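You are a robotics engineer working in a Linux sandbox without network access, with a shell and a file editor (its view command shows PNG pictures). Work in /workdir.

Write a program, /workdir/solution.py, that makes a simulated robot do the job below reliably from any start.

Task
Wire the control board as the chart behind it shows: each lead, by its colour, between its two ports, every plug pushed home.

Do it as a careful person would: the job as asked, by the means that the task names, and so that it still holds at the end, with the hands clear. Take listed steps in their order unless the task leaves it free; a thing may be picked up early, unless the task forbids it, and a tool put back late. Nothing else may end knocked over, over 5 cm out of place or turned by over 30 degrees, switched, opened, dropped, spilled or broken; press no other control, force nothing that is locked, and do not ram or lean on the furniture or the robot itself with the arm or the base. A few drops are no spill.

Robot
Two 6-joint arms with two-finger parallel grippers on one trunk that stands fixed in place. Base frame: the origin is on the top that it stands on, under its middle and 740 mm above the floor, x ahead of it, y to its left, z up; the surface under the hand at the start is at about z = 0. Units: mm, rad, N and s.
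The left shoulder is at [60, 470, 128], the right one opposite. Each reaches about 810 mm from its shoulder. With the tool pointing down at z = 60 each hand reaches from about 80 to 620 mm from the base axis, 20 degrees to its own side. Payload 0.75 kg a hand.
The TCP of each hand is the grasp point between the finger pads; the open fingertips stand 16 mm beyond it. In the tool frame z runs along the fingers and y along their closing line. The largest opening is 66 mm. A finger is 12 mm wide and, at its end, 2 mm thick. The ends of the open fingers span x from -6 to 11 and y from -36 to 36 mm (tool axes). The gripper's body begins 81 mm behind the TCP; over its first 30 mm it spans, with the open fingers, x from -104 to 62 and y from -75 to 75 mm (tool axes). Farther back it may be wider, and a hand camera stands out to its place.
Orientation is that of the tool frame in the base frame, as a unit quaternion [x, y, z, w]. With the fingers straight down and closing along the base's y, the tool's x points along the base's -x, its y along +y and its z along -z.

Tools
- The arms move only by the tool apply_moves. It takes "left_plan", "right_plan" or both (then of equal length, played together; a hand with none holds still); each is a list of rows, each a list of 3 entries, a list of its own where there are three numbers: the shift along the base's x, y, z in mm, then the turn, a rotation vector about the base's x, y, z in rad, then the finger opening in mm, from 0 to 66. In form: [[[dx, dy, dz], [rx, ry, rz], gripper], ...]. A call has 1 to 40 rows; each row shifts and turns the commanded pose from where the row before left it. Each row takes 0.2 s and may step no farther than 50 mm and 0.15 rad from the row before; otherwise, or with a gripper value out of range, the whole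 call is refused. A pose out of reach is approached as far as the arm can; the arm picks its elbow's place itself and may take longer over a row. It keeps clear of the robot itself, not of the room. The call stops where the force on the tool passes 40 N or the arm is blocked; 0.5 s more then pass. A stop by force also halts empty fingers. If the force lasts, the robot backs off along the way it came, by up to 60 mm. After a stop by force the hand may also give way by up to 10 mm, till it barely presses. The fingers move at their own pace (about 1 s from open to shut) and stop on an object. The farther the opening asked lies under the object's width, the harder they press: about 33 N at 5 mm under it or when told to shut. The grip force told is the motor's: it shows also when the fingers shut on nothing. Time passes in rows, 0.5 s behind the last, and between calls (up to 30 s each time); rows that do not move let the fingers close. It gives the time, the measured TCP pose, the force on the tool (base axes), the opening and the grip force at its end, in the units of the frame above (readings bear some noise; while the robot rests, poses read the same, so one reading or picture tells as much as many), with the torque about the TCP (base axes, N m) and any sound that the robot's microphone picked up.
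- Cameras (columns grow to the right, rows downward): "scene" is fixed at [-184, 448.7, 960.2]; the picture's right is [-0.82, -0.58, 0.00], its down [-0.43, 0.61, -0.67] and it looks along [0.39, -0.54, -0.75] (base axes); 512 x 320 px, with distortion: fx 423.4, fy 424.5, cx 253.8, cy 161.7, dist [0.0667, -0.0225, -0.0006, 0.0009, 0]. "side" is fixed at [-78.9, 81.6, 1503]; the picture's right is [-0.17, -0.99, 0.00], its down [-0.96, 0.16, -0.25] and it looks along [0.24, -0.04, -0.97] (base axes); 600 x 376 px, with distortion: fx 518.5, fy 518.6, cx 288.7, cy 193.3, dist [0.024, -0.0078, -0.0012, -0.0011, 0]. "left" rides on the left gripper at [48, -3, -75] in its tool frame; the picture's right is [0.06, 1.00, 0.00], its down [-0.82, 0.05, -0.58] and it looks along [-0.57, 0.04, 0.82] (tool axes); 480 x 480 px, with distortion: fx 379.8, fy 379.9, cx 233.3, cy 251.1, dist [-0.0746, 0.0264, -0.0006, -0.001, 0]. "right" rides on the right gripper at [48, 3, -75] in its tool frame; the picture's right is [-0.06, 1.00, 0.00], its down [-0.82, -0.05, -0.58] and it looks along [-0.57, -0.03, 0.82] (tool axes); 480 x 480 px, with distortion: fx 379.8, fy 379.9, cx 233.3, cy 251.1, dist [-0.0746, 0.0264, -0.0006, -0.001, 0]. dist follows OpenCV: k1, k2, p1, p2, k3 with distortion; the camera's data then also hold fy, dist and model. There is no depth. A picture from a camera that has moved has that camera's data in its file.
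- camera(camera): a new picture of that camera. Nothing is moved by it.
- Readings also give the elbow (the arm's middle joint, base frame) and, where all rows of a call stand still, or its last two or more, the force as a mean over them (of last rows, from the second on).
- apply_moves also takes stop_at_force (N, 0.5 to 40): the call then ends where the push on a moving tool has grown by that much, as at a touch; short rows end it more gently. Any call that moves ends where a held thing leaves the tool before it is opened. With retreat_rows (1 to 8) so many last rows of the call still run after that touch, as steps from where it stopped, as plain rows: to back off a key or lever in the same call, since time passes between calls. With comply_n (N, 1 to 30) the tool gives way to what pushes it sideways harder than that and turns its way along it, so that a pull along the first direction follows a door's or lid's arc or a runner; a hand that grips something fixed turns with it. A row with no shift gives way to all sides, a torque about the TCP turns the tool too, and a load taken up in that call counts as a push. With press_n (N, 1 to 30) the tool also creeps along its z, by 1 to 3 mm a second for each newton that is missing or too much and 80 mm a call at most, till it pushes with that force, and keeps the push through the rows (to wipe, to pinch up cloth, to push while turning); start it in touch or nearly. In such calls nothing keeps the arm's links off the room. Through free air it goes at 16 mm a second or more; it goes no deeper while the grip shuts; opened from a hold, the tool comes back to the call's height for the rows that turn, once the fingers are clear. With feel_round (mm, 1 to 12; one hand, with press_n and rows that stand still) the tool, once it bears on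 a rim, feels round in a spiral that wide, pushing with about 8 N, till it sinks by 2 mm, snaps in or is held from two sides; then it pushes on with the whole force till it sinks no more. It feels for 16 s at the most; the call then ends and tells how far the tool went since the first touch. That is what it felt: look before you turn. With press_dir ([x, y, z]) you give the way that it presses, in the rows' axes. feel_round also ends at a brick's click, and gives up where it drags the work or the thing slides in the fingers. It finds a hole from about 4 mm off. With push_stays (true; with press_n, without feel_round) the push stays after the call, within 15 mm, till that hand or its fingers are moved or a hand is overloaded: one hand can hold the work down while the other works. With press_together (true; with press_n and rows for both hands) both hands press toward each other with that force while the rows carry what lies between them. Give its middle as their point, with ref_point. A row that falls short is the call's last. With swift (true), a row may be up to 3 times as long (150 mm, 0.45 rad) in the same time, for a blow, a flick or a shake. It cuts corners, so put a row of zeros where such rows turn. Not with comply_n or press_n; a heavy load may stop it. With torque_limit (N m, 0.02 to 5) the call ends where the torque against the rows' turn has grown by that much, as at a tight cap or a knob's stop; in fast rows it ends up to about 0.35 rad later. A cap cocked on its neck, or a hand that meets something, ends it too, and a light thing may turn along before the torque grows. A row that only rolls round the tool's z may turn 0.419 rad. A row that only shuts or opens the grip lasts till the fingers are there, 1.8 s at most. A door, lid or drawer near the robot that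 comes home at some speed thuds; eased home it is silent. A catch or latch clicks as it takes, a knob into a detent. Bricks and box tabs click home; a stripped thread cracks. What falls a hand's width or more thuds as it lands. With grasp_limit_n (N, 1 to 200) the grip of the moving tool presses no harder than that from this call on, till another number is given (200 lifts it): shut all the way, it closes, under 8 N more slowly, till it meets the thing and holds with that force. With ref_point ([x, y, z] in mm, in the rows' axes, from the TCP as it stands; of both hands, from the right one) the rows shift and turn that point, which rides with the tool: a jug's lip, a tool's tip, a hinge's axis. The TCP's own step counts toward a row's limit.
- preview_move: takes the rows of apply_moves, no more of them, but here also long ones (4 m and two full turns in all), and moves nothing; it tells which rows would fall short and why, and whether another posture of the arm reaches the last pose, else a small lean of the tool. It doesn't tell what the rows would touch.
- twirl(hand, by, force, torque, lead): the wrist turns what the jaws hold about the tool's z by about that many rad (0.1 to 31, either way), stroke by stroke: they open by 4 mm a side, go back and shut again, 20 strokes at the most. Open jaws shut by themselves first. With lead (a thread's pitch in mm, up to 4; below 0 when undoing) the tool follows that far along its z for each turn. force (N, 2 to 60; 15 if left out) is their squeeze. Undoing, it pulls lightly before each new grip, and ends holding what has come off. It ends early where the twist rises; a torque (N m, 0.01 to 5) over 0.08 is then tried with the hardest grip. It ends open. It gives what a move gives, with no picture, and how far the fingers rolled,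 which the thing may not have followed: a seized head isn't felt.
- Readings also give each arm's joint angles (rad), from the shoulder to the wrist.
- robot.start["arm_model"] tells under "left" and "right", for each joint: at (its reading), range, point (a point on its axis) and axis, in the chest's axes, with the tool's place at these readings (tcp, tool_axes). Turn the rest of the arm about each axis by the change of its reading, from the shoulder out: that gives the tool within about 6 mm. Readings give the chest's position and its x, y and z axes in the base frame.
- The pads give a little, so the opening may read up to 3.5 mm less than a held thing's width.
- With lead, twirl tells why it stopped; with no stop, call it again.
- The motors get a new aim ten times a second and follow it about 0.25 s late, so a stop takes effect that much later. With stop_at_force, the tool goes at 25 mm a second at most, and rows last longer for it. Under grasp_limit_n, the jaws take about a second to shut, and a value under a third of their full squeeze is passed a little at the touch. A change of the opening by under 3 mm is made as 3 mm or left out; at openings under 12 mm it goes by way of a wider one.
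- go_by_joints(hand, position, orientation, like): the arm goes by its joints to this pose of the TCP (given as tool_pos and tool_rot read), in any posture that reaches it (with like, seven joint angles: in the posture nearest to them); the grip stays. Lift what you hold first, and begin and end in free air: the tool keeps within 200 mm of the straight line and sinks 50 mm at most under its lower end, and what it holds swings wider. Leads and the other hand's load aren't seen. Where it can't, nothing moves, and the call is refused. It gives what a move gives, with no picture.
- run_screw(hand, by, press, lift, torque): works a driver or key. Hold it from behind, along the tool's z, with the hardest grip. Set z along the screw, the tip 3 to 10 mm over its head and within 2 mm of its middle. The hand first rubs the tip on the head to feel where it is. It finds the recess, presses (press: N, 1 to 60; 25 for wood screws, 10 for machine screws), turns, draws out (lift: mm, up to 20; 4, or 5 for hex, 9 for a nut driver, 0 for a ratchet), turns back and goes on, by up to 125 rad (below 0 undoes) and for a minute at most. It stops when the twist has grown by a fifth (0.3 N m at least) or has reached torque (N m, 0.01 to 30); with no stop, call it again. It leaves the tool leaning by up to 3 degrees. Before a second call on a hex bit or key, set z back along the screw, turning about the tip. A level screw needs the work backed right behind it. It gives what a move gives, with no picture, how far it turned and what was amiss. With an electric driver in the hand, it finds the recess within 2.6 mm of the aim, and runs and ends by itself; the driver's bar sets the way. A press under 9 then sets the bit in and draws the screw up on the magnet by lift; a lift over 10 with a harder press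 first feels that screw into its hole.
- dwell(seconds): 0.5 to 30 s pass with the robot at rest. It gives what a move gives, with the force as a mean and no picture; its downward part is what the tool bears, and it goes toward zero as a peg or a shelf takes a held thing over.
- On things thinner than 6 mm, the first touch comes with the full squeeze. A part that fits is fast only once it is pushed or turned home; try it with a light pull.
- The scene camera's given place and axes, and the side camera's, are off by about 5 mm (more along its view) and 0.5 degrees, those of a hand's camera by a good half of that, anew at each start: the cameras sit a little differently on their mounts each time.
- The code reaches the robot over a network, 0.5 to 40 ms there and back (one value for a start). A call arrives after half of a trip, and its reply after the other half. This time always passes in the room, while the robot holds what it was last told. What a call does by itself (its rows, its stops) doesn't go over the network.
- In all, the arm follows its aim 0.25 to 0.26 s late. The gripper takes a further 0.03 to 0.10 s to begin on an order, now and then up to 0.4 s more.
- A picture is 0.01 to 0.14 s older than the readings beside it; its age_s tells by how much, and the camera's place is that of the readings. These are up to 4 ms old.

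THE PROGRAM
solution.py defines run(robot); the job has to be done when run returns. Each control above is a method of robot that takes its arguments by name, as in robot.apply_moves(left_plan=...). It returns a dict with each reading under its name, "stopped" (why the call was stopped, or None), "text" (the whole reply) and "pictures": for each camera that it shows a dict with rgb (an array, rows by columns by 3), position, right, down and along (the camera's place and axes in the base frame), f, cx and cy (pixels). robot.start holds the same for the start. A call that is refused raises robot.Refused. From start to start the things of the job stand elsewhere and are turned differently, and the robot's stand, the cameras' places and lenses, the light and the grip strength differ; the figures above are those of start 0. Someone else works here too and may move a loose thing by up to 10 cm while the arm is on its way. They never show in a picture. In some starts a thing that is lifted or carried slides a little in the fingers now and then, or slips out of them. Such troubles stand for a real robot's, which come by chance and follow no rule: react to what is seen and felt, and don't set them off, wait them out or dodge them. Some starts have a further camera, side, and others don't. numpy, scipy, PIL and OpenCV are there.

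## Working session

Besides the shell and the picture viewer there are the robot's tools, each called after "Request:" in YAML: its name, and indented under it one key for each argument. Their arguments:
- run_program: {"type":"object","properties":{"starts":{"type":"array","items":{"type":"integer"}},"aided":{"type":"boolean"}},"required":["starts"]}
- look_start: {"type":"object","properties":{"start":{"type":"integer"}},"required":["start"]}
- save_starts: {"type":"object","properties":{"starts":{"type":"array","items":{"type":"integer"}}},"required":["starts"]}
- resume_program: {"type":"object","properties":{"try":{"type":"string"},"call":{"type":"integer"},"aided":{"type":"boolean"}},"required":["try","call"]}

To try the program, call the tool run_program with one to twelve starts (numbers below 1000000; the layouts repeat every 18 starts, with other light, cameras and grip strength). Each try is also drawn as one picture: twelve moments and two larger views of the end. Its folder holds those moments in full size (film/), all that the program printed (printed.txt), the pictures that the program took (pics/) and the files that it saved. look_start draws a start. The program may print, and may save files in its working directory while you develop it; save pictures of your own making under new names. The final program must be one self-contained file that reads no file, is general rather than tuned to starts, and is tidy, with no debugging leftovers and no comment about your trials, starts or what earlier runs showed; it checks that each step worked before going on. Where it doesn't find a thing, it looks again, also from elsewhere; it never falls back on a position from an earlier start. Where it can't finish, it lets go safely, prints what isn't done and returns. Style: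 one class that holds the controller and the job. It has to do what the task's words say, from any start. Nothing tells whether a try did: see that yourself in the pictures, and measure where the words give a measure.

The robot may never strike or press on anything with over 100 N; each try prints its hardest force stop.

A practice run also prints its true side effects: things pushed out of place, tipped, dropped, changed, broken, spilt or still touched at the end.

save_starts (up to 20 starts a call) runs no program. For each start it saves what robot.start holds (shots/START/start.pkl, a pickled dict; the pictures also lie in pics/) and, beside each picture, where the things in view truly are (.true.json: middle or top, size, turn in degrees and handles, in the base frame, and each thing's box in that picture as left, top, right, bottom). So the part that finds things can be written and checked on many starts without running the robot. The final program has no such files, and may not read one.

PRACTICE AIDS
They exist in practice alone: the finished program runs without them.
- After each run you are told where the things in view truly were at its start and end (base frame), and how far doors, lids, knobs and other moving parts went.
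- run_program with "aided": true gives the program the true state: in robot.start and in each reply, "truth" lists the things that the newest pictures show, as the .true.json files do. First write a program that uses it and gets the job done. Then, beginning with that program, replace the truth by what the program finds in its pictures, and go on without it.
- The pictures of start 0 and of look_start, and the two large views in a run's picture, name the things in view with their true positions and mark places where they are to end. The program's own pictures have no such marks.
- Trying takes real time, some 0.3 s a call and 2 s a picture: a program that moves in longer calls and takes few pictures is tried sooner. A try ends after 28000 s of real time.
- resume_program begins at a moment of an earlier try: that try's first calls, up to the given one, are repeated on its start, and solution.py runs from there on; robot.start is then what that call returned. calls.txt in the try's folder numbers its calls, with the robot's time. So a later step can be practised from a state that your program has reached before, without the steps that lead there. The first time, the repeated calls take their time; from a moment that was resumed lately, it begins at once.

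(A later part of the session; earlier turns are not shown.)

```bash
cd /workdir && cat src/a_geom.py src/b_plug.py
```

```text
"""Wires the control board as the chart behind it shows."""
import cv2
import numpy as np
from scipy.linalg import block_diag
from scipy.spatial.transform import Rotation

HANDS = ("left", "right")
DEG = np.pi / 180
OPEN = 66.0

# The board, in its own frame: the origin lies on the bench under the middle of the modules'
# front faces; x points into them, y to the left, z up.
TOP, DEPTH, FEET, PLATE, LIP, PORT_Z, BOARD_END = 48.0, 63.0, 4.0, 8.0, 4.0, 24.0, 325.0
WOOD, BLACK = (165, 128, 75), (28, 28, 28)
MODULES = (  # y, width, colour, width of the printed name, and its ink's middle from y
    (282, 58, (175, 140, 30), 41, 1.9), (202, 90, (180, 170, 150), 39, 0.7), (122, 58, (45, 43, 40), 40, -0.1),
    (0, 174, (110, 110, 105), 82, -0.2), (-122, 58, (190, 90, 30), 34, -0.6), (-202, 90, (35, 115, 105), 38, 0.6),
    (-282, 58, (80, 50, 115), 42, 0.0))
PORTS = (  # y, kind, label
    (282, "round", "OUT"), (223, "round", "POWER"), (181, "square", "NET"), (122, "flat", "DATA"),
    (63, "square", "NET"), (21, "flat", "DATA"), (-21, "round", "LAMP"), (-63, "square", "BUS"),
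    (-122, "round", "IN"), (-181, "square", "IN"), (-223, "square", "OUT"), (-282, "square", "IN"))
LABELS = {  # width, and the ink's middle from the label's: to the left, upward
    "OUT": (19, 0.5, 0.2), "POWER": (29, 0.0, 0.2), "NET": (18, 1.0, 0.2), "DATA": (23, 0.6, 0.0),
    "LAMP": (26, -0.7, -0.1), "BUS": (18.5, 0.5, -0.1), "IN": (9, 0.15, 0.0)}
MOUTHS = {"round": (8.0, 8.0), "square": (14.5, 11.0), "flat": (14.6, 7.2)}

# A finger's outline in the hand's frame, y counted outward from its pad.
FINGER = np.array([(17.0, 16.5, -15.0), (11.8, 1.0, 15.6), (11.5, 0.0, 15.6), (1.7, 0.0, 16.0), (-17.3, 5.6, -35.0)])

# The map of the bench, in the base frame, one cell to the millimetre.
MAP_X, MAP_Y = np.arange(-20.0, 540.0), np.arange(-720.0, 720.0)

# A wall may stand beside the bench: the elbows go no farther than this past the board's ends.
ELBOW_ROOM = 170.0

# Half of the band within which friction holds each joint.
STICTION = np.array([0.10, 0.95, 0.40, 0.25, 0.25, 0.15]) * DEG


# ---------------------------------------------------------------------------- geometry

def pose(turn=(0, 0, 0), shift=(0, 0, 0)):
    """A 4 x 4 pose from a rotation vector (or matrix) and a shift."""
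    T = np.eye(4)
    turn = np.array(turn, float)
    T[:3, :3] = turn if turn.ndim == 2 else cv2.Rodrigues(turn)[0]
    T[:3, 3] = shift
    return T


def inverse(T):
    return pose(T[:3, :3].T, -T[:3, :3].T @ T[:3, 3])


def apply(T, points):
    return np.asarray(points, float) @ T[:3, :3].T + T[:3, 3]


def rotvec(R):
    return Rotation.from_matrix(R[:3, :3]).as_rotvec()


def nudge(z):
    """A small pose from three shifts and three turns."""
    return pose(z[3:6], z[:3])


def offset(T):
    """The inverse of nudge."""
    return np.r_[T[:3, 3], rotvec(T)]


def gap(A, B):
    """Shift and turn from pose A to pose B, in the axes that both are given in."""
    return np.r_[B[:3, 3] - A[:3, 3], rotvec(B[:3, :3] @ A[:3, :3].T)]


def flat(x, y, z, yaw):
    return pose((0, 0, yaw), (x, y, z))


def raised(T, height):
    return pose(shift=(0, 0, height)) @ T


def heading(T):
    return np.arctan2(T[1, 0], T[0, 0])


def wrap(angle):
    return (angle + np.pi) % (2 * np.pi) - np.pi


def downward(lean=0.0):
    """The hand pointing down, its camera behind it, its fingers leaning ahead (+x) by lean."""
    return pose((0, -lean, 0)) @ pose((0, np.pi, 0))


def spread(*sigmas):
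    """A covariance from three spreads in mm and three in degrees."""
    return np.diag((np.array(sigmas, float) * [1, 1, 1, DEG, DEG, DEG]) ** 2)


def chain(arm, q):
    """How each joint's axis, and last the tool, is displaced at joint angles q."""
    links = [np.eye(4)]
    for axis, point, angle in zip(arm["axis"], arm["point"], q - arm["at"]):
        R = cv2.Rodrigues(axis * angle)[0]
        links.append(links[-1] @ pose(R, point - R @ point))
    return np.array(links)


def forward(arm, q):
    """The tool's pose at joint angles q, and the Jacobian of its shift and turn."""
    links = chain(arm, q)
    T = links[-1] @ arm["tool"]
    axes, points = (np.einsum("nij,nj->ni", links[:-1, :3, :3], arm[key]) for key in ("axis", "point"))
    return T, np.vstack([np.cross(axes, T[:3, 3] - points - links[:-1, :3, 3]).T, axes.T])


def solve(arm, target, q):
    """Joint angles near q that put the tool at target, or None."""
    q = np.array(q, float)
    weight = np.array([1, 1, 1, 200, 200, 200.0])
    for _ in range(40):
        T, J = forward(arm, q)
        miss, J = gap(T, target) * weight, J * weight[:, None]
        if np.abs(miss).max() < 0.01:
            return q
        step = np.linalg.solve(J.T @ J + 4 * np.eye(6), J.T @ miss)
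        q = np.clip(q + step * min(1, 0.5 / np.abs(step).max()), *arm["range"].T)
    return None


def project(view, points):
    """Pixels of points given in the camera's frame."""
    points = np.asarray(points, float)
    depth = np.maximum(points[..., 2], 5.0)
    x, y = np.clip(points[..., 0] / depth, -3, 3), np.clip(points[..., 1] / depth, -3, 3)
    k1, k2, p1, p2 = view["dist"][:4]
    r2 = np.minimum(x * x + y * y, 1.5)
    scale = 1 + k1 * r2 + k2 * r2 * r2
    return np.stack([view["f"] * (x * scale + 2 * p1 * x * y + p2 * (r2 + 2 * x * x)) + view["cx"],
                     view["fy"] * (y * scale + p1 * (r2 + 2 * y * y) + 2 * p2 * x * y) + view["cy"]], -1)


def sample(image, pixels):
    pixels = np.asarray(pixels, np.float32)
    if pixels.ndim == 2:
        return sample(image, pixels[:, None])[:, 0]
    return cv2.remap(image, pixels[..., 0], pixels[..., 1], cv2.INTER_LINEAR)


def camera_pose(picture):
    u, _, v = np.linalg.svd(np.array([picture["right"], picture["down"], picture["along"]], float).T)
    return pose(u @ v, picture["position"])


def fit(view, T, prior, measure, rounds, guess=(0,) * 6, bloom=1e-3):
    """Refines T (a thing's pose in the camera's frame) under a prior covariance in the thing's frame.

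    measure(T, round) gives points of the thing, the pixels where they are seen, the direction in
    which each is measured and its spread; bloom is the spread of an error that all of them share.
    Returns the change, its covariance and the residuals.
    """
    z, stiffness = np.r_[guess, 0.0], np.linalg.inv(block_diag(prior, bloom ** 2))
    normal, residual = stiffness, np.zeros(0)
    steps = np.diag([1e-2] * 3 + [1e-4] * 3 + [1e-2])
    for each in rounds:
        found = measure(T @ nudge(z), each)
        if len(found) == 0:
            return np.zeros(6), prior, np.zeros(0)
        points, seen, direction, sigma = found[:, :3], found[:, 3:5], found[:, 5:7], found[:, 7]

        def misses(change):
            return (np.sum((project(view, apply(T @ nudge(change), points)) - seen) * direction, 1) + change[6]) / sigma

        residual = misses(z)
        J = np.array([(misses(z + step) - residual) / step.sum() for step in steps]).T
        for softness in (8, 4, 2, 1.5, 1.5):
            weight = 1 / (1 + (residual / softness) ** 2)
            normal = J.T @ (J * weight[:, None]) + stiffness
            z = z - np.linalg.solve(normal, J.T @ (residual * weight) + stiffness @ z)
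            residual = misses(z)
    return z[:6], np.linalg.inv(normal)[:6, :6], residual


def find_edges(view, T, edges, reach, sigma, least=0.4):
    """Looks across a thing's edges for steps of the expected colour.

    Each row of edges holds a point, the edge's direction, a direction to its inner side and the
    colour step (inner less outer, in roots of the values). Returns rows as fit() takes them.
    """
    points, along, inward, contrast = edges[:, :3], edges[:, 3:6], edges[:, 6:9], edges[:, 9:]
    pixels = project(view, apply(T, points))
    tangent = project(view, apply(T, points + along)) - pixels
    across = np.c_[-tangent[:, 1], tangent[:, 0]] / (np.linalg.norm(tangent, axis=1)[:, None] + 1e-9)
    across *= np.sign(np.sum(across * (project(view, apply(T, points + inward)) - pixels), 1))[:, None]
    ticks = np.arange(-reach - 1.5, reach + 1.6, 0.5)
    line = pixels[:, None] + across[:, None] * ticks[None, :, None]
    shade = np.einsum("nkc,nc->nk", sample(view["root"], line), contrast / np.linalg.norm(contrast, axis=1)[:, None])
    free = sample(view["free"], line) > 0.99
    step = (shade[:, 4:] - shade[:, :-4]) * (free[:, 4:] & free[:, :-4])
    best = step[:, 1:-1].argmax(1) + 1
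    before, peak, after = (step[np.arange(len(step)), best + k] for k in (-1, 0, 1))
    good = (peak > least) & (before > 0) & (after > 0) & (peak >= np.maximum(before, after))
    good &= sample(view["free"], pixels) > 0.99
    place = ticks[best + 2] + 0.25 * (before - after) / np.minimum(before - 2 * peak + after, -1e-6)
    return np.c_[points, pixels + across * place[:, None], across, np.full(len(points), sigma)][good]


def edge_rows(start, end, inward, inner, outer, pitch=6.0, margin=4.0):
    """Points along a straight edge, as find_edges() takes them."""
    start, end = np.array(start, float), np.array(end, float)
    length = np.linalg.norm(end - start)
    along = (end - start) / length
    return [np.r_[start + along * s, along, inward, np.sqrt(inner) - np.sqrt(outer)]
            for s in np.linspace(margin, length - margin, max(2, int(length / pitch)))]


# ---------------------------------------------------------------------------- the fingers

def finger_outline(opening, side):
    return FINGER * [1, side, 1] + [0, side * opening / 2, 0]


def free_of_fingers(view, mount, opening, margin=3):
    """1 where the picture is not covered by the fingers."""
    height, width = view["rgb"].shape[:2]
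    free = np.ones((height, width), np.uint8)
    for side in (-1, 1):
        far, *tip, root = project(view, apply(inverse(mount), finger_outline(opening, side)))
        far, root = tip[0] + 8 * (far - tip[0]), tip[-1] + 3 * (root - tip[-1])
        outline = np.array([far, *tip, root, (far[0], root[1])])
        cv2.fillPoly(free, [np.int32(outline * 4)], 0, shift=2)
    free[[0, -1]], free[:, [0, -1]] = 0, 0
    return cv2.erode(free, np.ones((2 * margin + 1,) * 2, np.uint8)).astype(np.float32)


def find_mount(views, mount):
    """The camera's pose in the frame of the fingers, from their outline in several pictures."""
    brightest = np.max([view["root"] for view in views], 0)
    view = dict(views[0], root=brightest, free=np.ones(brightest.shape[:2], np.float32))
    rows = []
    for side in (-1, 1):
        far, back, tip, front, root = finger_outline(view["opening"], side)
        rows += edge_rows(back, (back + far) / 2, (0, side, -3), BLACK, WOOD, 2, 1.5)
        rows += edge_rows(tip, front, (0, side, 0), BLACK, WOOD, 1, 1.5)
        rows += edge_rows(front, (front + root) / 2, (0, side, 0), BLACK, WOOD, 3, 1.5)
    z, _, residual = fit(view, inverse(mount), spread(4, 4, 4, 0.3, 0.3, 0.3),
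                         lambda T, reach: find_edges(view, T, np.array(rows), reach, reach / 5, 0.8), (30, 15, 6, 3))
    if np.sum(np.abs(residual) < 2) < len(rows) / 2:
        return None
    return inverse(inverse(mount) @ nudge(z))


# ---------------------------------------------------------------------------- the board

def board_edges():
    rows = edge_rows((-LIP, -BOARD_END, FEET), (-LIP, BOARD_END, FEET), (0, 0, 1), BLACK, WOOD)
    for y, width, colour, _, _ in MODULES:
        colour = np.array(colour)
        if colour.max() < 60:
            continue
        rows += edge_rows((0, y - width / 2, PLATE), (0, y + width / 2, PLATE), (0, 0, 1), colour, BLACK)
        for side in (-1, 1):
            end = y + side * width / 2
            rows += edge_rows((0, end, PLATE), (0, end, TOP), (0, -side, 0), colour, colour * 0.3)
            rows += edge_rows((0, end, TOP), (0.6 * DEPTH, end, TOP), (0, -side, 0), colour, colour * 0.3)
    return np.array(rows)


def board_marks():
    """The ports and the printing: middle, its ink's offset, upward direction, width and height."""
    marks = []
    for y, kind, label in PORTS:
        width, aside, up = LABELS[label]
        marks.append(((0, y, PORT_Z), (0, 0), (0, 0, 1), *MOUTHS[kind]))
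        marks.append(((0, y, 40.0), (aside, up), (0, 0, 1), width, 7.0))
        marks.append(((10.3, y, TOP + 0.25), (aside, up), (1, 0, 0), width, 7.0))
    return marks + [((28.4, y, TOP + 0.25), (aside, 0), (1, 0, 0), width, 9.0) for y, _, _, width, aside in MODULES]


BOARD_EDGES, BOARD_MARKS = board_edges(), board_marks()


def find_marks(view, T, sigma):
    """Finds the middles of the ports and labels near where T puts them; rows as fit() takes them."""
    rows, eye = [], inverse(T)[:3, 3]
    left = np.array([0.0, 1.0, 0.0])
    for index, (middle, ink, up, width, height) in enumerate(BOARD_MARKS):
        middle, up = np.array(middle, float), np.array(up, float)
        sight = eye - middle
        distance = np.linalg.norm(sight)
        if sight @ np.cross(up, left) * view["f"] < 0.45 * distance ** 2 or index in view.get("hidden", ()):
            continue
        a = np.arange(-width / 2 - 3, width / 2 + 3.1, 0.4)
        b = np.arange(-height / 2 - 2, height / 2 + 2.1, 0.4)
        place = middle
        for _ in range(2):
            pixels = project(view, apply(T, place + a[None, :, None] * left + b[:, None, None] * up))
            shown = sample(view["free"], pixels).min(0) > 0.99
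            whole = shown[4:-4].all()
            if shown.sum() < 25 or (not whole and index % 3 == 0 and index < 36):
                break
            patch = sample(view["log"], pixels)[:, shown]
            low, high = (cv2.blur(rim.mean(0, keepdims=True), (9, 1)) for rim in (patch[:2], patch[-2:]))
            share = np.linspace(0, 1, len(b))[:, None, None]
            ink_depth = np.linalg.norm(patch - low * (1 - share) - high * share, axis=-1)
            full = np.percentile(ink_depth, 93)
            if full < 0.15:
                break
            weight = np.clip(ink_depth / full - 0.3, 0, 0.5)
            move = np.array([weight.sum(0) @ a[shown], weight.sum(1) @ b]) / weight.sum()
            place = place + (move[0] - ink[0]) * whole * left + move[1] * up
        else:
            breadth = np.sqrt(weight.sum(1) @ (b - move[1]) ** 2 / weight.sum()) / height
            if not 0.17 < breadth < 0.42 or abs(move[1]) > 0.8 or np.linalg.norm(low - high, axis=-1).max() > 0.6:
                continue
            seen = place + (ink[0] if whole else move[0]) * left
            point = middle + (ink[0] if whole else move[0]) * left + ink[1] * whole * up
            pixel, to_left, to_up = project(view, apply(T, [seen, seen + left, seen + up]))
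            for line, size in ((to_left - pixel, 1 if whole else 3), (to_up - pixel, 1 + width / 15 if whole else 0)):
                if size:
                    rows.append(np.r_[point, pixel, np.array([-line[1], line[0]]) / np.linalg.norm(line), sigma * size, index])
    return np.array(rows)


def sketch_board(view, T, shrink, border):
< truncated lines 331-350 >
...PLATE), (0, b, TOP), (0, a, TOP)], colour * 0.85)
        face([(0, a, TOP), (0, b, TOP), (DEPTH, b, TOP), (DEPTH, a, TOP)], colour)
    return image.astype(np.float32)


def correlate(image, shown, pattern, covered):
    """Normalised correlation of a masked pattern over a masked image, and the overlap's area."""
    def slide(a, b):
        return cv2.matchTemplate(np.ascontiguousarray(a, np.float32), np.ascontiguousarray(b, np.float32), cv2.TM_CCORR)

    area = slide(shown, covered) + 1
    both = first = second = 0
    for k in range(3):
        a, b = image[..., k] * shown, pattern[..., k] * covered
        sum_a, sum_b = slide(a, covered), slide(shown, b)
        both = both + slide(a, b) - sum_a * sum_b / area
        first = first + slide(a * image[..., k], covered) - sum_a ** 2 / area
        second = second + slide(shown, b * pattern[..., k]) - sum_b ** 2 / area
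    return both / np.sqrt(np.maximum(first * second, 1.0)), area


def match_board(view, T, border):
    """Rolls and swings the camera till the drawing of the board fits the picture; also gives the score."""
    shrink = 4
    picture = cv2.resize(view["root"], None, fx=1 / shrink, fy=1 / shrink, interpolation=cv2.INTER_AREA)
    free = cv2.resize(view["free"], None, fx=1 / shrink, fy=1 / shrink, interpolation=cv2.INTER_AREA) > 0.99
    best = (-1.0, T)
    for roll in np.arange(-8, 9, 2) * DEG:
        rolled = pose((0, 0, roll)) @ T
        sketch = sketch_board(view, rolled, shrink, border)
        score, area = correlate(np.sqrt(sketch[..., :3]), sketch[..., 3] / 255, picture, free)
        score *= area > 1200
        row, column = np.unravel_index(score.argmax(), score.shape)
        if score[row, column] > best[0]:
            swing = np.array([row - border, border - column, 0]) * shrink / view["f"]
            best = (score[row, column], pose(swing) @ rolled)
    return best


def overhead(view, xs, ys, z):
    """Pixels of a level grid, whether the picture shows them, and how far the eye is off each point's plumb line."""
    points = np.stack([*np.meshgrid(xs, ys, indexing="ij"), np.full((len(xs), len(ys)), z)], -1)
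    seen = apply(inverse(view["eye"]), points)
    pixels = project(view, seen)
    shown = (sample(view["free"], pixels) > 0.99) & (seen[..., 2] > 30)
    return pixels, shown, np.linalg.norm(points[..., :2] - view["eye"][:2, 3], axis=-1) / (view["eye"][2, 3] - z)


def spot_board(view):
    """The likeliest places and yaws of the board, from its modules' colours."""
    cell, reach = 5.0, 70
    xs, ys = (view["eye"][k, 3] + cell * np.arange(-150, 151) for k in (0, 1))
    pixels, shown, slant = overhead(view, xs, ys, TOP)
    picture, shown = sample(cv2.blur(view["root"], (5, 5)), pixels), shown & (slant < 1.1)
    u, v = np.meshgrid(*[cell * np.arange(-reach, reach + 1)] * 2, indexing="ij")
    found, places = [], []
    for yaw in np.arange(-28, 29, 4) * DEG:
        x, y = u * np.cos(yaw) + v * np.sin(yaw), v * np.cos(yaw) - u * np.sin(yaw)
        pattern = np.zeros((*x.shape, 3)) + WOOD
        for middle, width, colour, _, _ in MODULES:
            pattern[(np.abs(y - middle) < width / 2 + 3) & (x > -20) & (x < DEPTH)] = colour
        covered = (x > -45) & (x < DEPTH + 20) & (np.abs(y) < BOARD_END + 20)
        score, area = correlate(picture, shown, np.sqrt(pattern), covered)
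        score *= np.minimum(area / 1100, 1)
        for _ in range(2):
            i, j = np.unravel_index(score.argmax(), score.shape)
            found.append((score[i, j], xs[i + reach], ys[j + reach], 0.0, yaw))
            score[max(i - 12, 0):i + 12, max(j - 12, 0):j + 12] = 0
    for score, *place in sorted(found, reverse=True):
        if score > 0.4 and all(np.hypot(place[0] - other[0], place[1] - other[1]) > 60 for other in places):
            places.append(np.array(place))
    return places[:3]


# ---------------------------------------------------------------------------- leads and plugs

# Each lead's kind of plug, and its hue against the wood (logarithms of red and of blue over green).
LEADS = {"red": ("round", (0.95, 0.15)), "orange": ("round", (0.45, -0.75)), "white": ("flat", (-0.16, 0.36)),
         "blue": ("square", (-0.65, 0.95)), "yellow": ("square", (0.0, -1.2)), "green": ("square", (-1.0, -0.25))}
# A plug's frame lies in its body's front face, x toward the nose. Sizes are along, across, up.
BODY, BOOT, MIDDLE = 29.1, 10.5, np.array([-14.5, 0.0, 0.0])
SHAPES = {"square": {"body": (BODY, 16.0, 13.0), "nose": (11.0, 11.7, 8.0)},
          "flat": {"body": (BODY, 16.0, 12.0), "nose": (7.4, 12.0, 4.5)},
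          "round": {"body": (BODY, 13.0, 13.0), "nose": (8.0, 5.5, 5.5)}}


def rounded_box(back, front, width, height, bevel):
    """Points on a box with rounded edges."""
    k = np.arange(400) + 0.5
    x = 1 - k / 200
    ways = np.c_[x, np.sqrt(1 - x * x) * np.cos(k * 2.39996), np.sqrt(1 - x * x) * np.sin(k * 2.39996)]
    return np.sign(ways) * (np.array([front - back, width, height]) / 2 - bevel) + bevel * ways + [(front + back) / 2, 0, 0]


def turned(*profile):
    """Points on a turned part, from places along it and the radii there."""
    return np.array([(x, r * np.cos(a), r * np.sin(a)) for x, r in profile for a in np.arange(0, 360, 7.5) * DEG])


def plug_parts(kind):
    """The body, the boot and the nose."""
    (_, width, height), nose = SHAPES[kind]["body"], SHAPES[kind]["nose"]
    boot = turned((-BODY - BOOT, 2.6), (-BODY, 4.3))
    if kind == "round":
        return (turned((-BODY, 5.2), (1.7 - BODY, 6.25), (-1.1, 6.25), (0, 5.15)), boot,
                turned((-2, 2.75), (nose[0] - 1.5, 2.75), (nose[0] - 0.5, 2.2), (nose[0], 1.4)))
    return rounded_box(-BODY, 0, width, height, 1.85), boot, rounded_box(-2, *nose, 0.3)


PARTS = {kind: plug_parts(kind) for kind in SHAPES}


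def find_wood(rgb):
    """The logarithm of the bench's colour in a picture."""
    colours = np.log(rgb[::4, ::4].reshape(-1, 3) + 4.0)
    red, blue = colours[:, 0] - colours[:, 1], colours[:, 2] - colours[:, 1]
    wooden = (np.abs(red - 0.22) < 0.2) & (np.abs(blue + 0.46) < 0.22) & (colours[:, 1] > 4.0)
    return np.median(colours[wooden], 0) if wooden.sum() > 100 else np.log(WOOD)


def likeness(tone, colour):
    """0 on wood and on other colours, 1 on a lead of this colour; tone is the log picture less the wood's."""
    hue, wanted = tone[..., [0, 2]] - tone[..., 1:2], np.array(LEADS[colour][1], np.float32)
    size = np.linalg.norm(wanted)
    along = hue @ wanted / size
    aside = np.abs(hue @ np.array([-wanted[1], wanted[0]])) / size
    like = np.clip(along / size * 1.5 - 0.15, 0, 1) * np.clip(2 - aside / (0.03 + 0.2 * np.abs(along)), 0, 1)
    if colour == "white":
        return like * np.clip((tone[..., 1] + 0.75) * 4, 0, 1) * np.clip((0.75 - along) * 6, 0, 1)
    return like * np.clip((tone.max(-1) + 1.9) * 3, 0, 1)


def shade(view, colour):
    """A picture of how much each pixel has of a lead's colour, light or shaded."""
    if colour not in view:
        tone = view["tone"]
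        if colour == "white":
            bluer = tone[..., 2] - tone[..., 0]
            view[colour] = np.clip(bluer * 3.5, -0.3, 1.3) * np.clip((tone[..., 1] + 1.4) * 3, 0, 1)
        else:
            view[colour] = likeness(tone, colour).astype(np.float32)
    return view[colour]


def outline(view, T, kind, pitch=4.0):
    """Points on a plug's outline in the picture: place on the plug, pixel, outward direction and part.

    The parts are 0 the body, 1 the boot, 2 the nose and 3 the body's edge before the nose.
    """
    hulls, rows = [], []
    for points in PARTS[kind]:
        pixels = project(view, apply(T, points)).astype(np.float32)
        order = cv2.convexHull(pixels, returnPoints=False)[:, 0]
        hulls.append((points[order], pixels[order]))

    def inside(part, pixel):
        return cv2.pointPolygonTest(hulls[part][1], (float(pixel[0]), float(pixel[1])), True) > -2

    from_behind = inverse(T)[0, 3] < 0
    for part, (points, pixels) in enumerate(hulls):
        points, closed = np.vstack([points, points[:1]]), np.vstack([pixels, pixels[:1]])
        steps = np.diff(closed, axis=0)
        run = np.r_[0, np.cumsum(np.linalg.norm(steps, axis=1))]
        for at in np.arange(0.01, run[-1], pitch):
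            k = np.searchsorted(run, at) - 1
            share = (at - run[k]) / (run[k + 1] - run[k])
            point, pixel = points[k] + share * (points[k + 1] - points[k]), closed[k] + share * steps[k]
            at_nose = part == 0 and inside(2, pixel)
            if inside(1 if part == 0 else 0, pixel) or (at_nose and not from_behind):
                continue
            if part == 1 and point[0] < PARTS[kind][1][:, 0].min() + 1:
                continue
            outward = np.array([steps[k, 1], -steps[k, 0]]) / (run[k + 1] - run[k])
            rows.append(np.r_[point, pixel, outward * np.sign(outward @ (pixel - pixels.mean(0))), 3 if at_nose else part])
    return np.array(rows).reshape(-1, 8)


def by_contrast(rows, colour):
    """The points of an outline that show by their contrast alone, not by the lead's colour."""
    return (rows[:, 7] == 2) | ((rows[:, 7] == 3) & (colour == "white"))


def find_outline(view, T, colour, reach):
    """Looks across a plug's outline for the end of its colour; rows as fit() takes them, and the part."""
    rows = outline(view, T, LEADS[colour][0])
    if len(rows) == 0:
        return rows
    points, outward, plain = rows[:, :3], rows[:, 5:7], by_contrast(rows, colour)
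    pixels = project(view, apply(T, points))
    ticks = np.arange(-reach - 4, reach + 4.1, 0.5)
    line = pixels[:, None] + outward[:, None] * ticks[None, :, None]
    like, root = sample(shade(view, colour), line), sample(view["root"], line)
    free = sample(view["free"], line) > 0.99
    slope = np.linalg.norm(root[:, 6:-2] - root[:, 2:-6], axis=-1)
    fall = np.where(plain[:, None], np.minimum(slope * 0.6, 0.7), like[:, :-8] - like[:, 8:]) * (free[:, :-8] & free[:, 8:])
    best = (fall * slope)[:, 4:-4].argmax(1) + 4
    each = np.arange(len(rows))
    around = best[:, None] + np.arange(-3, 4)
    weight = slope[each[:, None], around]
    weight = np.maximum(weight - 0.6 * weight.max(1, keepdims=True), 0) + 1e-6
    place = np.sum(weight * ticks[around + 4], 1) / weight.sum(1)
    good = (fall[each, best] > 0.35) & (np.abs(place) < reach)
    sigma = (0.5 + reach / 4) * np.where(rows[:, 7] == 2, 2.0, 1.0)
    return np.c_[points, pixels + outward * place[:, None], outward, sigma, rows[:, 7]][good]


def search_plug(view, T, colour, turns, shifts):
    """Tries turns about the body's middle and shifts of a plug's pose T; gives the best pose and its score."""
    like, best = shade(view, colour), (-1.0, T)
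    for turn in turns:
        swung = pose(shift=MIDDLE) @ pose(turn) @ pose(shift=-MIDDLE)
        rows = outline(view, T @ swung, LEADS[colour][0], 5.0)
        if len(rows) == 0:
            continue
        pixels = project(view, apply(T, apply(swung, rows[:, :3]) + shifts[:, None]))
        inner, outer = pixels - 2.5 * rows[:, 5:7], pixels + 2.5 * rows[:, 5:7]
        contrast = np.linalg.norm(sample(view["root"], inner) - sample(view["root"], outer), axis=-1)
        fall = np.where(by_contrast(rows, colour), np.minimum(contrast * 0.3, 0.5), sample(like, inner) - sample(like, outer))
        free = np.minimum(sample(view["free"], inner), sample(view["free"], outer)) > 0.99
        score = np.sum(np.clip(fall, -0.3, 0.8) * free, 1) / (free.sum(1) + 0.15 * len(rows))
        if score.max() > best[0]:
            best = (score.max(), T @ pose(shift=shifts[score.argmax()]) @ swung)
    return best[::-1]


def map_pixels(points):
    return np.stack([points[..., 1] - MAP_Y[0], points[..., 0] - MAP_X[0]], -1)


def grid(*axes):
    return np.stack(np.meshgrid(*axes, indexing="ij"), -1).reshape(-1, len(axes)).astype(float)


def spot_plugs(like, kind):
    """Plugs lying on the map of a lead's colour, best first, as scores and poses."""
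    (length, width, height), nose = SHAPES[kind]["body"], SHAPES[kind]["nose"][0]
    half, middle = width / 2, np.linspace(3 - length, -3, 6)
    patches = ((1.0, grid(middle, (2 - half, 0, half - 2))),
               (0.35, grid(-length - np.array([4, 8, 12, 16]), (0,))),
               (-0.6, grid(middle, (-half - 5, half + 5))),
               (-0.25, grid(-length - np.array([5, 9]), (-half - 1, half + 1))),
               (-0.2, grid(np.array([3, 6]), (-half, half))),
               (-0.35, grid(nose + np.array([4, 8]), (-2, 0, 2))))
    points = np.vstack([patch for _, patch in patches]) + [length / 2, 0]
    weights = np.concatenate([np.full(len(patch), weight / len(patch)) for weight, patch in patches])
    tried = (points[None] + grid(np.arange(-9, 10, 1.5), np.arange(-3, 3.1, 1.5))[:, None]) @ [1, 1j]
    yaws = np.arange(0, 360, 6) * DEG
    tried = (tried[None] * np.exp(1j * yaws)[:, None, None]).reshape(-1, len(points))
    thick = cv2.GaussianBlur(like, (0, 0), 4.0)
    found = []
    for _ in range(14):
        i, j = np.unravel_index(thick.argmax(), thick.shape)
        if thick[i, j] < 0.5:
            break
        cv2.circle(thick, (int(j), int(i)), 14, 0, -1)
        score = sample(like, np.stack([tried.imag + j, tried.real + i], -1)) @ weights
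        best = score.argmax()
        yaw = yaws[best * len(yaws) // len(score)]
        front = tried[best, 0] - np.exp(1j * yaw) * ((points[0] - [length / 2, 0]) @ [1, 1j])
        found.append((score[best], flat(MAP_X[i] + front.real, MAP_Y[j] + front.imag, height / 2, yaw)))
    plugs = []
    for score, T in sorted(found, key=lambda each: -each[0]):
        if score > 0.7 and all(np.linalg.norm(body_middle(T) - body_middle(other)) > 13 for _, other in plugs):
            plugs.append((score, T))
    return plugs


def body_middle(T):
    return apply(T, MIDDLE)


def fit_plug(view, T, colour, prior, guess):
    """Refines a plug's pose in the camera's frame from a guess, T being the expected pose.

    Also gives the share of its body's outline that was found.
    """
    z = fit(view, T, prior, lambda T, reach: find_outline(view, T, colour, reach), (5, 3, 2), offset(inverse(T) @ guess),
            0.5 if LEADS[colour][0] == "round" else 0.2)[0]
    T = T @ nudge(z)
    expected, found = outline(view, T, LEADS[colour][0]), find_outline(view, T, colour, 1.5)
    if len(found) == 0:
        return T, 0.0
    ends = expected[:, None, 3:5] + expected[:, None, 5:7] * np.array([-2.0, 2.0])[:, None]
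    visible = np.sum((expected[:, 7] % 3 == 0) & (sample(view["free"], ends).min(1) > 0.99))
    return T, np.sum(found[:, 8] % 3 == 0) / max(visible, 12)


def grip_on(kind, lean, tilt=0.0, along=18.0):
    """The hand's pose in the frame of a lying plug, the fingertips just off the bench."""
    width, height = SHAPES[kind]["body"][1:]
    lowest = 0.7 - height / 2 + abs(np.sin(tilt)) * (width / 2 + 5)
    return pose((tilt, 0, 0), (-along, 0, lowest)) @ downward(lean) @ pose(shift=-FINGER[2])
```

```bash
cd /workdir && cat src/c_ctrl.py src/d_look.py
```

```text
# ---------------------------------------------------------------------------- controller and job

class Wiring:
    """Drives the arms, keeps the calibration and the map of the bench, and does the job."""

    SLOT = {"left": slice(4, 16), "right": slice(16, 28)}

    def __init__(self, robot):
        self.robot = robot
        self.reply = robot.start
        chest = pose(np.array(self.reply["chest axes"], float).T, self.reply["chest position"])
        self.arm, self.q, self.aim, self.slack, self.mount, self.grip = {}, {}, {}, {}, {}, {}
        for hand in HANDS:
            model = self.reply["arm_model"][hand]
            real = np.linalg.norm(model["axis"], axis=1) > 0.5
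            axes = np.array(model["axis"], float)[real] @ chest[:3, :3].T
            u, _, v = np.linalg.svd(np.array(model["tool_axes"], float).T)
            self.arm[hand] = {"axis": axes / np.linalg.norm(axes, axis=1)[:, None], "real": real,
                              "point": apply(chest, np.array(model["point"])[real]),
                              "at": np.array(model["at"])[real], "range": np.array(model["range"])[real],
                              "tool": chest @ pose(u @ v, model["tcp"])}
            self.q[hand] = self.joints(hand)
            self.aim[hand] = self.q[hand].copy()
            self.slack[hand] = np.zeros(6)
            self.grip[hand] = OPEN
            self.mount[hand] = inverse(self.read_pose(hand)) @ camera_pose(self.reply["pictures"][hand])
        self.given_mount = dict(self.mount)
        # The board's place, height and yaw; for each arm its joints' errors and its hand's offset.
        self.state = np.zeros(28)
        arm_doubt = np.r_[np.array([0.8, 0.8, 0.8, 2, 2, 3.5]) * DEG, 4, 4, 4, 0.4 * DEG, 0.4 * DEG, 0.4 * DEG]
        self.doubt = np.diag(np.r_[40, 40, 0.4, 8 * DEG, arm_doubt, arm_doubt] ** 2)
        self.drift = {hand: np.eye(4) for hand in HANDS}
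        self.located = False
        self.tone = np.zeros((len(MAP_X), len(MAP_Y), 3), np.float32)
        self.slant = np.full(self.tone.shape[:2], np.inf)

    # ------------------------------------------------------------------------ where the hands are

    def read_pose(self, hand):
        return pose(Rotation.from_quat(self.reply[hand + "_tool_rot"]).as_matrix(), self.reply[hand + "_tool_pos"])

    def joints(self, hand):
        return np.array(self.reply[hand + "_joint angles"], float)[self.arm[hand]["real"]]

    def board(self, state=None):
        return flat(*(self.state if state is None else state)[:4])

    def modelled(self, hand, q, state=None):
        """The pose of the fingers at joint readings q, by the calibration."""
        errors = (self.state if state is None else state)[self.SLOT[hand]]
        return forward(self.arm[hand], q + errors[:6])[0] @ nudge(errors[6:])

    def hand_pose(self, hand):
        return self.modelled(hand, self.q[hand]) @ self.drift[hand]

    def joints_for(self, hand, target, near):
        """The joint readings at which the fingers are at target, or None."""
        errors = self.state[self.SLOT[hand]]
        q = solve(self.arm[hand], target @ inverse(nudge(errors[6:]) @ self.drift[hand]), near + errors[:6])
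        return None if q is None else q - errors[:6]

    # ------------------------------------------------------------------------ moving

    def send(self, hand, aims, **options):
        """Plays commanded joint angles, one row each."""
        for first in range(0, len(aims), 40):
            rows, before = [], forward(self.arm[hand], self.aim[hand])[0]
            for aim in aims[first:first + 40]:
                after = forward(self.arm[hand], aim)[0]
                step, before = gap(before, after), after
                rows.append([step[:3].tolist(), step[3:].tolist(), float(self.grip[hand])])
                self.aim[hand] = aim
            self.reply = self.robot.apply_moves(**{hand + "_plan": rows}, **options)
            self.q = {each: self.joints(each) for each in HANDS}
            if self.reply["stopped"] or "out of reach" in self.reply["text"]:
                self.aim[hand], self.slack[hand] = self.q[hand].copy(), np.zeros(6)
                return False
        return True

    def follow(self, hand, path, rest=0, **options):
        """Leads the joints through the readings in path, aiming ahead by what friction takes."""
        start = previous = self.q[hand]
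        aim, slack, aims = self.aim[hand], self.slack[hand], []
        for q in path:
            step = q - previous
            leaning = np.where(np.abs(step) > 0.03 * DEG, np.sign(step) * STICTION, slack)
            aim, slack, previous = aim + step + leaning - slack, leaning, q
            last = aims[-1] if aims else self.aim[hand]
            jump = gap(*(forward(self.arm[hand], each)[0] for each in (last, aim)))
            if np.linalg.norm(jump[:3]) > 48 or np.linalg.norm(jump[3:]) > 0.145:
                aims.append((last + aim) / 2)
            aims.append(aim)
        if not self.send(hand, aims + aims[-1:] * rest, **options):
            return False
        moved = (self.q[hand] - start) * np.sign(slack) > 0.15 * DEG
        self.slack[hand] = np.where(moved, slack, np.clip(slack + previous - self.q[hand], -STICTION, STICTION))
        return True

    def strain(self, hand, q):
        """Above 0 where a posture comes too near the trunk, a wall beside the bench or a joint's end."""
        arm, side = self.arm[hand], 1 if hand == "left" else -1
        elbow = apply(chain(arm, q)[2], arm["point"][2])
        room = max(side * arm["point"][0][1] + 20, side * self.state[1] + BOARD_END + ELBOW_ROOM if self.located else 0)
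        return max(q[0] - 1.29, (side * elbow[1] - room) / 300, 0.55 - q[2], q[2] - 2.95, 0.45 - q[4], q[4] - 2.12,
                   abs(q[5]) - 2.95, -0.9 - q[0])

    def route(self, hand, targets, start, q, pace=28.0):
        """Joint readings along straight lines from start through the targets, or None."""
        path, allowed = [], max(self.strain(hand, q), 0) + 0.02
        for target in targets:
            miss = gap(start, target)
            count = max(1, int(np.ceil(max(np.linalg.norm(miss[:3]) / pace, np.linalg.norm(miss[3:]) / 0.1))))
            for share in np.arange(1, count + 1) / count:
                between = pose(pose(miss[3:] * share)[:3, :3] @ start[:3, :3], start[:3, 3] + miss[:3] * share)
                q = self.joints_for(hand, between, q)
                if q is None or self.strain(hand, q) > allowed:
                    return None
                path.append(q)
            start = target
        return path

    def go(self, hand, *targets, pace=28.0, rest=0, **options):
        path = self.route(hand, targets, self.hand_pose(hand), self.q[hand], pace)
        return path is not None and self.follow(hand, path, rest, **options)

    def set_grip(self, hand, opening, rest=0, **options):
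        self.grip[hand] = opening
        self.send(hand, [self.aim[hand]] * (1 + rest), **options)
        return self.reply[hand + "_gripper_width"]

    # ------------------------------------------------------------------------ looking

    def snap(self, hand):
        view = dict(self.robot.camera(camera=hand)["pictures"][hand], hand=hand)
        smooth = cv2.GaussianBlur(view["rgb"].astype(np.float32), (0, 0), 0.7)
        view.update(root=np.sqrt(smooth), log=np.log(smooth + 12), q=self.q[hand].copy(),
                    tone=(np.log(smooth + 4) - find_wood(view["rgb"])).astype(np.float32),
                    opening=self.reply[hand + "_gripper_width"])
        view["free"] = free_of_fingers(view, self.mount[hand], view["opening"])
        view["eye"] = self.hand_pose(hand) @ self.mount[hand]
        return view

    def register(self, view, coarse=False, least=4):
        """Finds the board in a picture, and by it the hand's true pose; the calibration learns from that."""
        hand, q = view["hand"], view["q"]
        # The board's pose in the hand's frame, about a pivot at the fingers, and its doubt.
        expected = inverse(self.modelled(hand, q)) @ self.board()
        pivot = inverse(expected) @ pose(expected[:3, :3], (0, 0, 20))

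        def seen_from(state):
            return inverse(self.modelled(hand, q, state)) @ self.board(state) @ pivot

        base = seen_from(self.state)
        slope = np.zeros((6, len(self.state)))
        for k in np.r_[0:4, self.SLOT[hand]]:
            slope[:, k] = offset(inverse(base) @ seen_from(self.state + 1e-4 * np.eye(len(self.state))[k])) / 1e-4
        prior = slope @ self.doubt @ slope.T + spread(0.6, 0.8, 0.5, 0.25, 0.2, 0.25)
        T = inverse(self.mount[hand]) @ base

        def measure(T, each):
            T = T @ inverse(pivot)
            rows = find_edges(view, T, BOARD_EDGES, each, 1.5 + each / 3) if each >= 2 else find_marks(view, T, each)
            if len(rows):
                rows[:, :3] = apply(inverse(pivot), rows[:, :3])
            return rows

        z = np.zeros(6)
        if coarse:
            score, found = match_board(view, T @ inverse(pivot), 30)
            if score < 0.45:
                return 0
            z = fit(view, T, prior, measure, (14, 9, 6, 4), offset(inverse(T) @ found @ pivot))[0]
        z, left, residual = fit(view, T, prior, measure, (0.8, 0.4, 0.3), z)
        good = int(np.sum(np.abs(residual) < 2.5))
        if good < least or good < 0.7 * len(residual):
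            return 0
        gain = self.doubt @ slope.T @ np.linalg.inv(prior)
        self.state = self.state + gain @ z
        self.doubt = self.doubt - gain @ (prior - left) @ gain.T
        true = self.board() @ pivot @ inverse(base @ nudge(z))
        self.drift[hand] = inverse(self.modelled(hand, q)) @ true
        view["eye"] = true @ self.mount[hand]
        return good

    # ------------------------------------------------------------------------ travelling

    def reaches(self, hand, target):
        """Joint readings for a pose, if the arm can take it without strain."""
        shoulder, side = self.arm[hand]["point"][0], 1 if hand == "left" else -1
        wrist = apply(target, (0, 0, -200))
        waist = np.arctan2(wrist[1] - shoulder[1], wrist[0] - shoulder[0])
        if np.hypot(*wrist[:2]) < 170 or np.hypot(*apply(target, (-104, 0, -95))[:2]) < 85:
            return None
        q = self.joints_for(hand, target, np.array([-side * waist, 0.2, 1.5, 0.0, 1.3,
                                                    -side * wrap(waist - heading(target) + np.pi)]))
        return q if q is not None and self.strain(hand, q) < 0 else None

    def swing(self, hand, target):
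        """Joint readings evenly between the arm's posture and that for target, if the hand stays up on the way."""
        start, end = self.q[hand], self.reaches(hand, target)
        if end is None:
            return None
        path = list(np.linspace(start, end, 2 + int(np.max(np.abs(end - start) / [0.04, 0.04, 0.05, 0.08, 0.06, 0.08])))[1:])
        floor = min(self.hand_pose(hand)[2, 3], target[2, 3], 90) - 3
        return path if all(self.modelled(hand, q)[2, 3] > floor for q in path) else None

    def travel(self, hand, target, height=110.0, rest=1):
        """Goes to a pose by way of a safe height, after the other hand has made room."""
        other = HANDS[hand == "left"]
        if abs(self.hand_pose(other)[1, 3] - target[1, 3]) < 400 and not self.parked(other) and not self.park(other):
            return False
        start = self.hand_pose(hand)
        rise, above = (raised(end, max(height - end[2, 3], 0)) for end in (start, target))
        middle = flat(*(self.arm[hand]["point"][0][:2] * [1, 0.55] + [270, 0]), max(height, 160), 0) @ downward()
        for stations in ([rise, above], [rise, pose(middle[:3, :3], (rise[:3, 3] + above[:3, 3]) / 2), above],
                         [rise, middle, above], [raised(start, 30), middle, raised(target, 30)]):
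            path = self.route(hand, stations + [target], start, self.q[hand])
            if path is not None:
                return self.follow(hand, path, rest)
        for station in (self.resting_pose(hand), above):
            path = self.swing(hand, station)
            if path is None or not self.follow(hand, path):
                return False
        return self.go(hand, target, rest=rest)

    def resting_pose(self, hand):
        return flat(*(self.arm[hand]["point"][0][:2] * [1, 0.85] + [270, 0]), 240, 0) @ downward()

    def parked(self, hand):
        return np.linalg.norm(gap(self.hand_pose(hand), self.resting_pose(hand))[:3]) < 60

    def park(self, hand):
        self.travel(hand, self.resting_pose(hand), rest=0)
        return self.parked(hand)

    # ------------------------------------------------------------------------ finding the board

    def viewpoint(self, hand, point, distance, yaw, lean, row=110):
        """The hand's pose from which a point shows in the middle of the given row of its picture."""
        sight = np.array([0, (row - 250) / 380, 1])
        ahead = apply(self.mount[hand], distance * sight / np.linalg.norm(sight))
        return flat(*point, yaw) @ downward(lean) @ pose(shift=-ahead)

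    def nearer_hand(self, point):
        return min(HANDS, key=lambda hand: np.linalg.norm(self.arm[hand]["point"][0][:2] - point[:2]))

    def learn_mount(self, hand, views):
        mount = find_mount(views, self.given_mount[hand])
        if mount is not None:
            self.mount[hand] = mount
            for view in views:
                view["free"] = free_of_fingers(view, mount, view["opening"])
                view["eye"] = self.modelled(hand, view["q"]) @ mount
        return mount is not None

    def find_board(self):
        """Looks from one place after the other till the board's ports and labels are made out."""
        for x, y in ((330, -150), (330, 150), (230, -200), (230, 200), (430, -300), (430, 300)):
            hand, views = self.nearer_hand(np.array([x, y])), []
            for aside, yaw in ((-40, 12), (40, -12), (0, 0)):
                if self.travel(hand, flat(x + aside / 2, y + aside, 230, yaw * DEG) @ downward(), rest=2):
                    views.append(self.snap(hand))
            if len(views) < 3 or not self.learn_mount(hand, views):
                continue
            for view in views[::-1]:
                for place in spot_board(view):
                    self.state[:4] = place
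                    if self.register(view, coarse=True, least=12):
                        self.located = True
                        return hand
        return None

    def calibrate(self, hand):
        """Learns an arm's errors from pictures of the board taken in different postures."""
        side = 1 if hand == "left" else -1
        shoulder = apply(inverse(self.board()), self.arm[hand]["point"][0])[1]
        middle = side * np.clip(side * shoulder - 280, 60, 250)
        good = 0
        for stage in (((0, 270, 0, -5), (40, 230, 25, 10), (-40, 230, -25, 5)),
                      ((30, 170, -30, 15), (-30, 170, 30, 0), (0, 135, 0, 12), (0, 260, -15 * side, 25))):
            views = []
            for aside, distance, yaw, lean in stage:
                point = apply(self.board(), (0, middle + side * aside, PORT_Z))
                target = self.viewpoint(hand, point, distance, self.state[3] + yaw * DEG, lean * DEG, 230)
                if self.reaches(hand, target) is not None and self.travel(hand, target, rest=2):
                    views.append(self.snap(hand))
            if not good and (not views or not self.learn_mount(hand, views)):
                return False
            good += sum(bool(self.register(view, coarse=True, least=8)) for view in views)
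            if not good:
                return False
        return good >= 3

    # ------------------------------------------------------------------------ the map of the bench

    def chart_bench(self, view, steepest=0.8):
        """Enters a picture into the map wherever it is newer, or looks down more steeply."""
        pixels, shown, slant = overhead(view, MAP_X, MAP_Y, 6.0)
        better = shown & (slant < steepest) & (slant < self.slant)
        self.tone[better], self.slant[better] = sample(view["tone"], pixels)[better], slant[better]

    def forget(self):
        """Lets new pictures replace what the map holds."""
        self.slant[np.isfinite(self.slant)] = 9.0

    def overlook(self, point, distance=330.0):
        """Takes a picture of the bench round a point, with whichever hand gets there."""
        first = self.nearer_hand(point)
        for lean, row in ((-18, 150), (-8, 150), (0, 190), (10, 220)):
            for hand in (first, HANDS[first == "left"]):
                for yaw in np.array([0, 45, 90, 135, -45, -90, 170]) * (-DEG if hand == "left" else DEG):
                    target = self.viewpoint(hand, (*point[:2], 0), distance, yaw, lean * DEG, row)
                    if self.reaches(hand, target) is not None:
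                        self.grip[hand] = OPEN
                        if self.travel(hand, target, rest=2):
                            view = self.snap(hand)
                            self.chart_bench(view)
                            return view
        return None

    def lead_map(self, colour):
        """Where the map shows a lead's colour on the bench before the board."""
        board = inverse(self.board())
        before = board[0, 0] * MAP_X[:, None] + board[0, 1] * MAP_Y + board[0, 3] < -LIP - 2
        return (likeness(self.tone, colour) * before).astype(np.float32)
```

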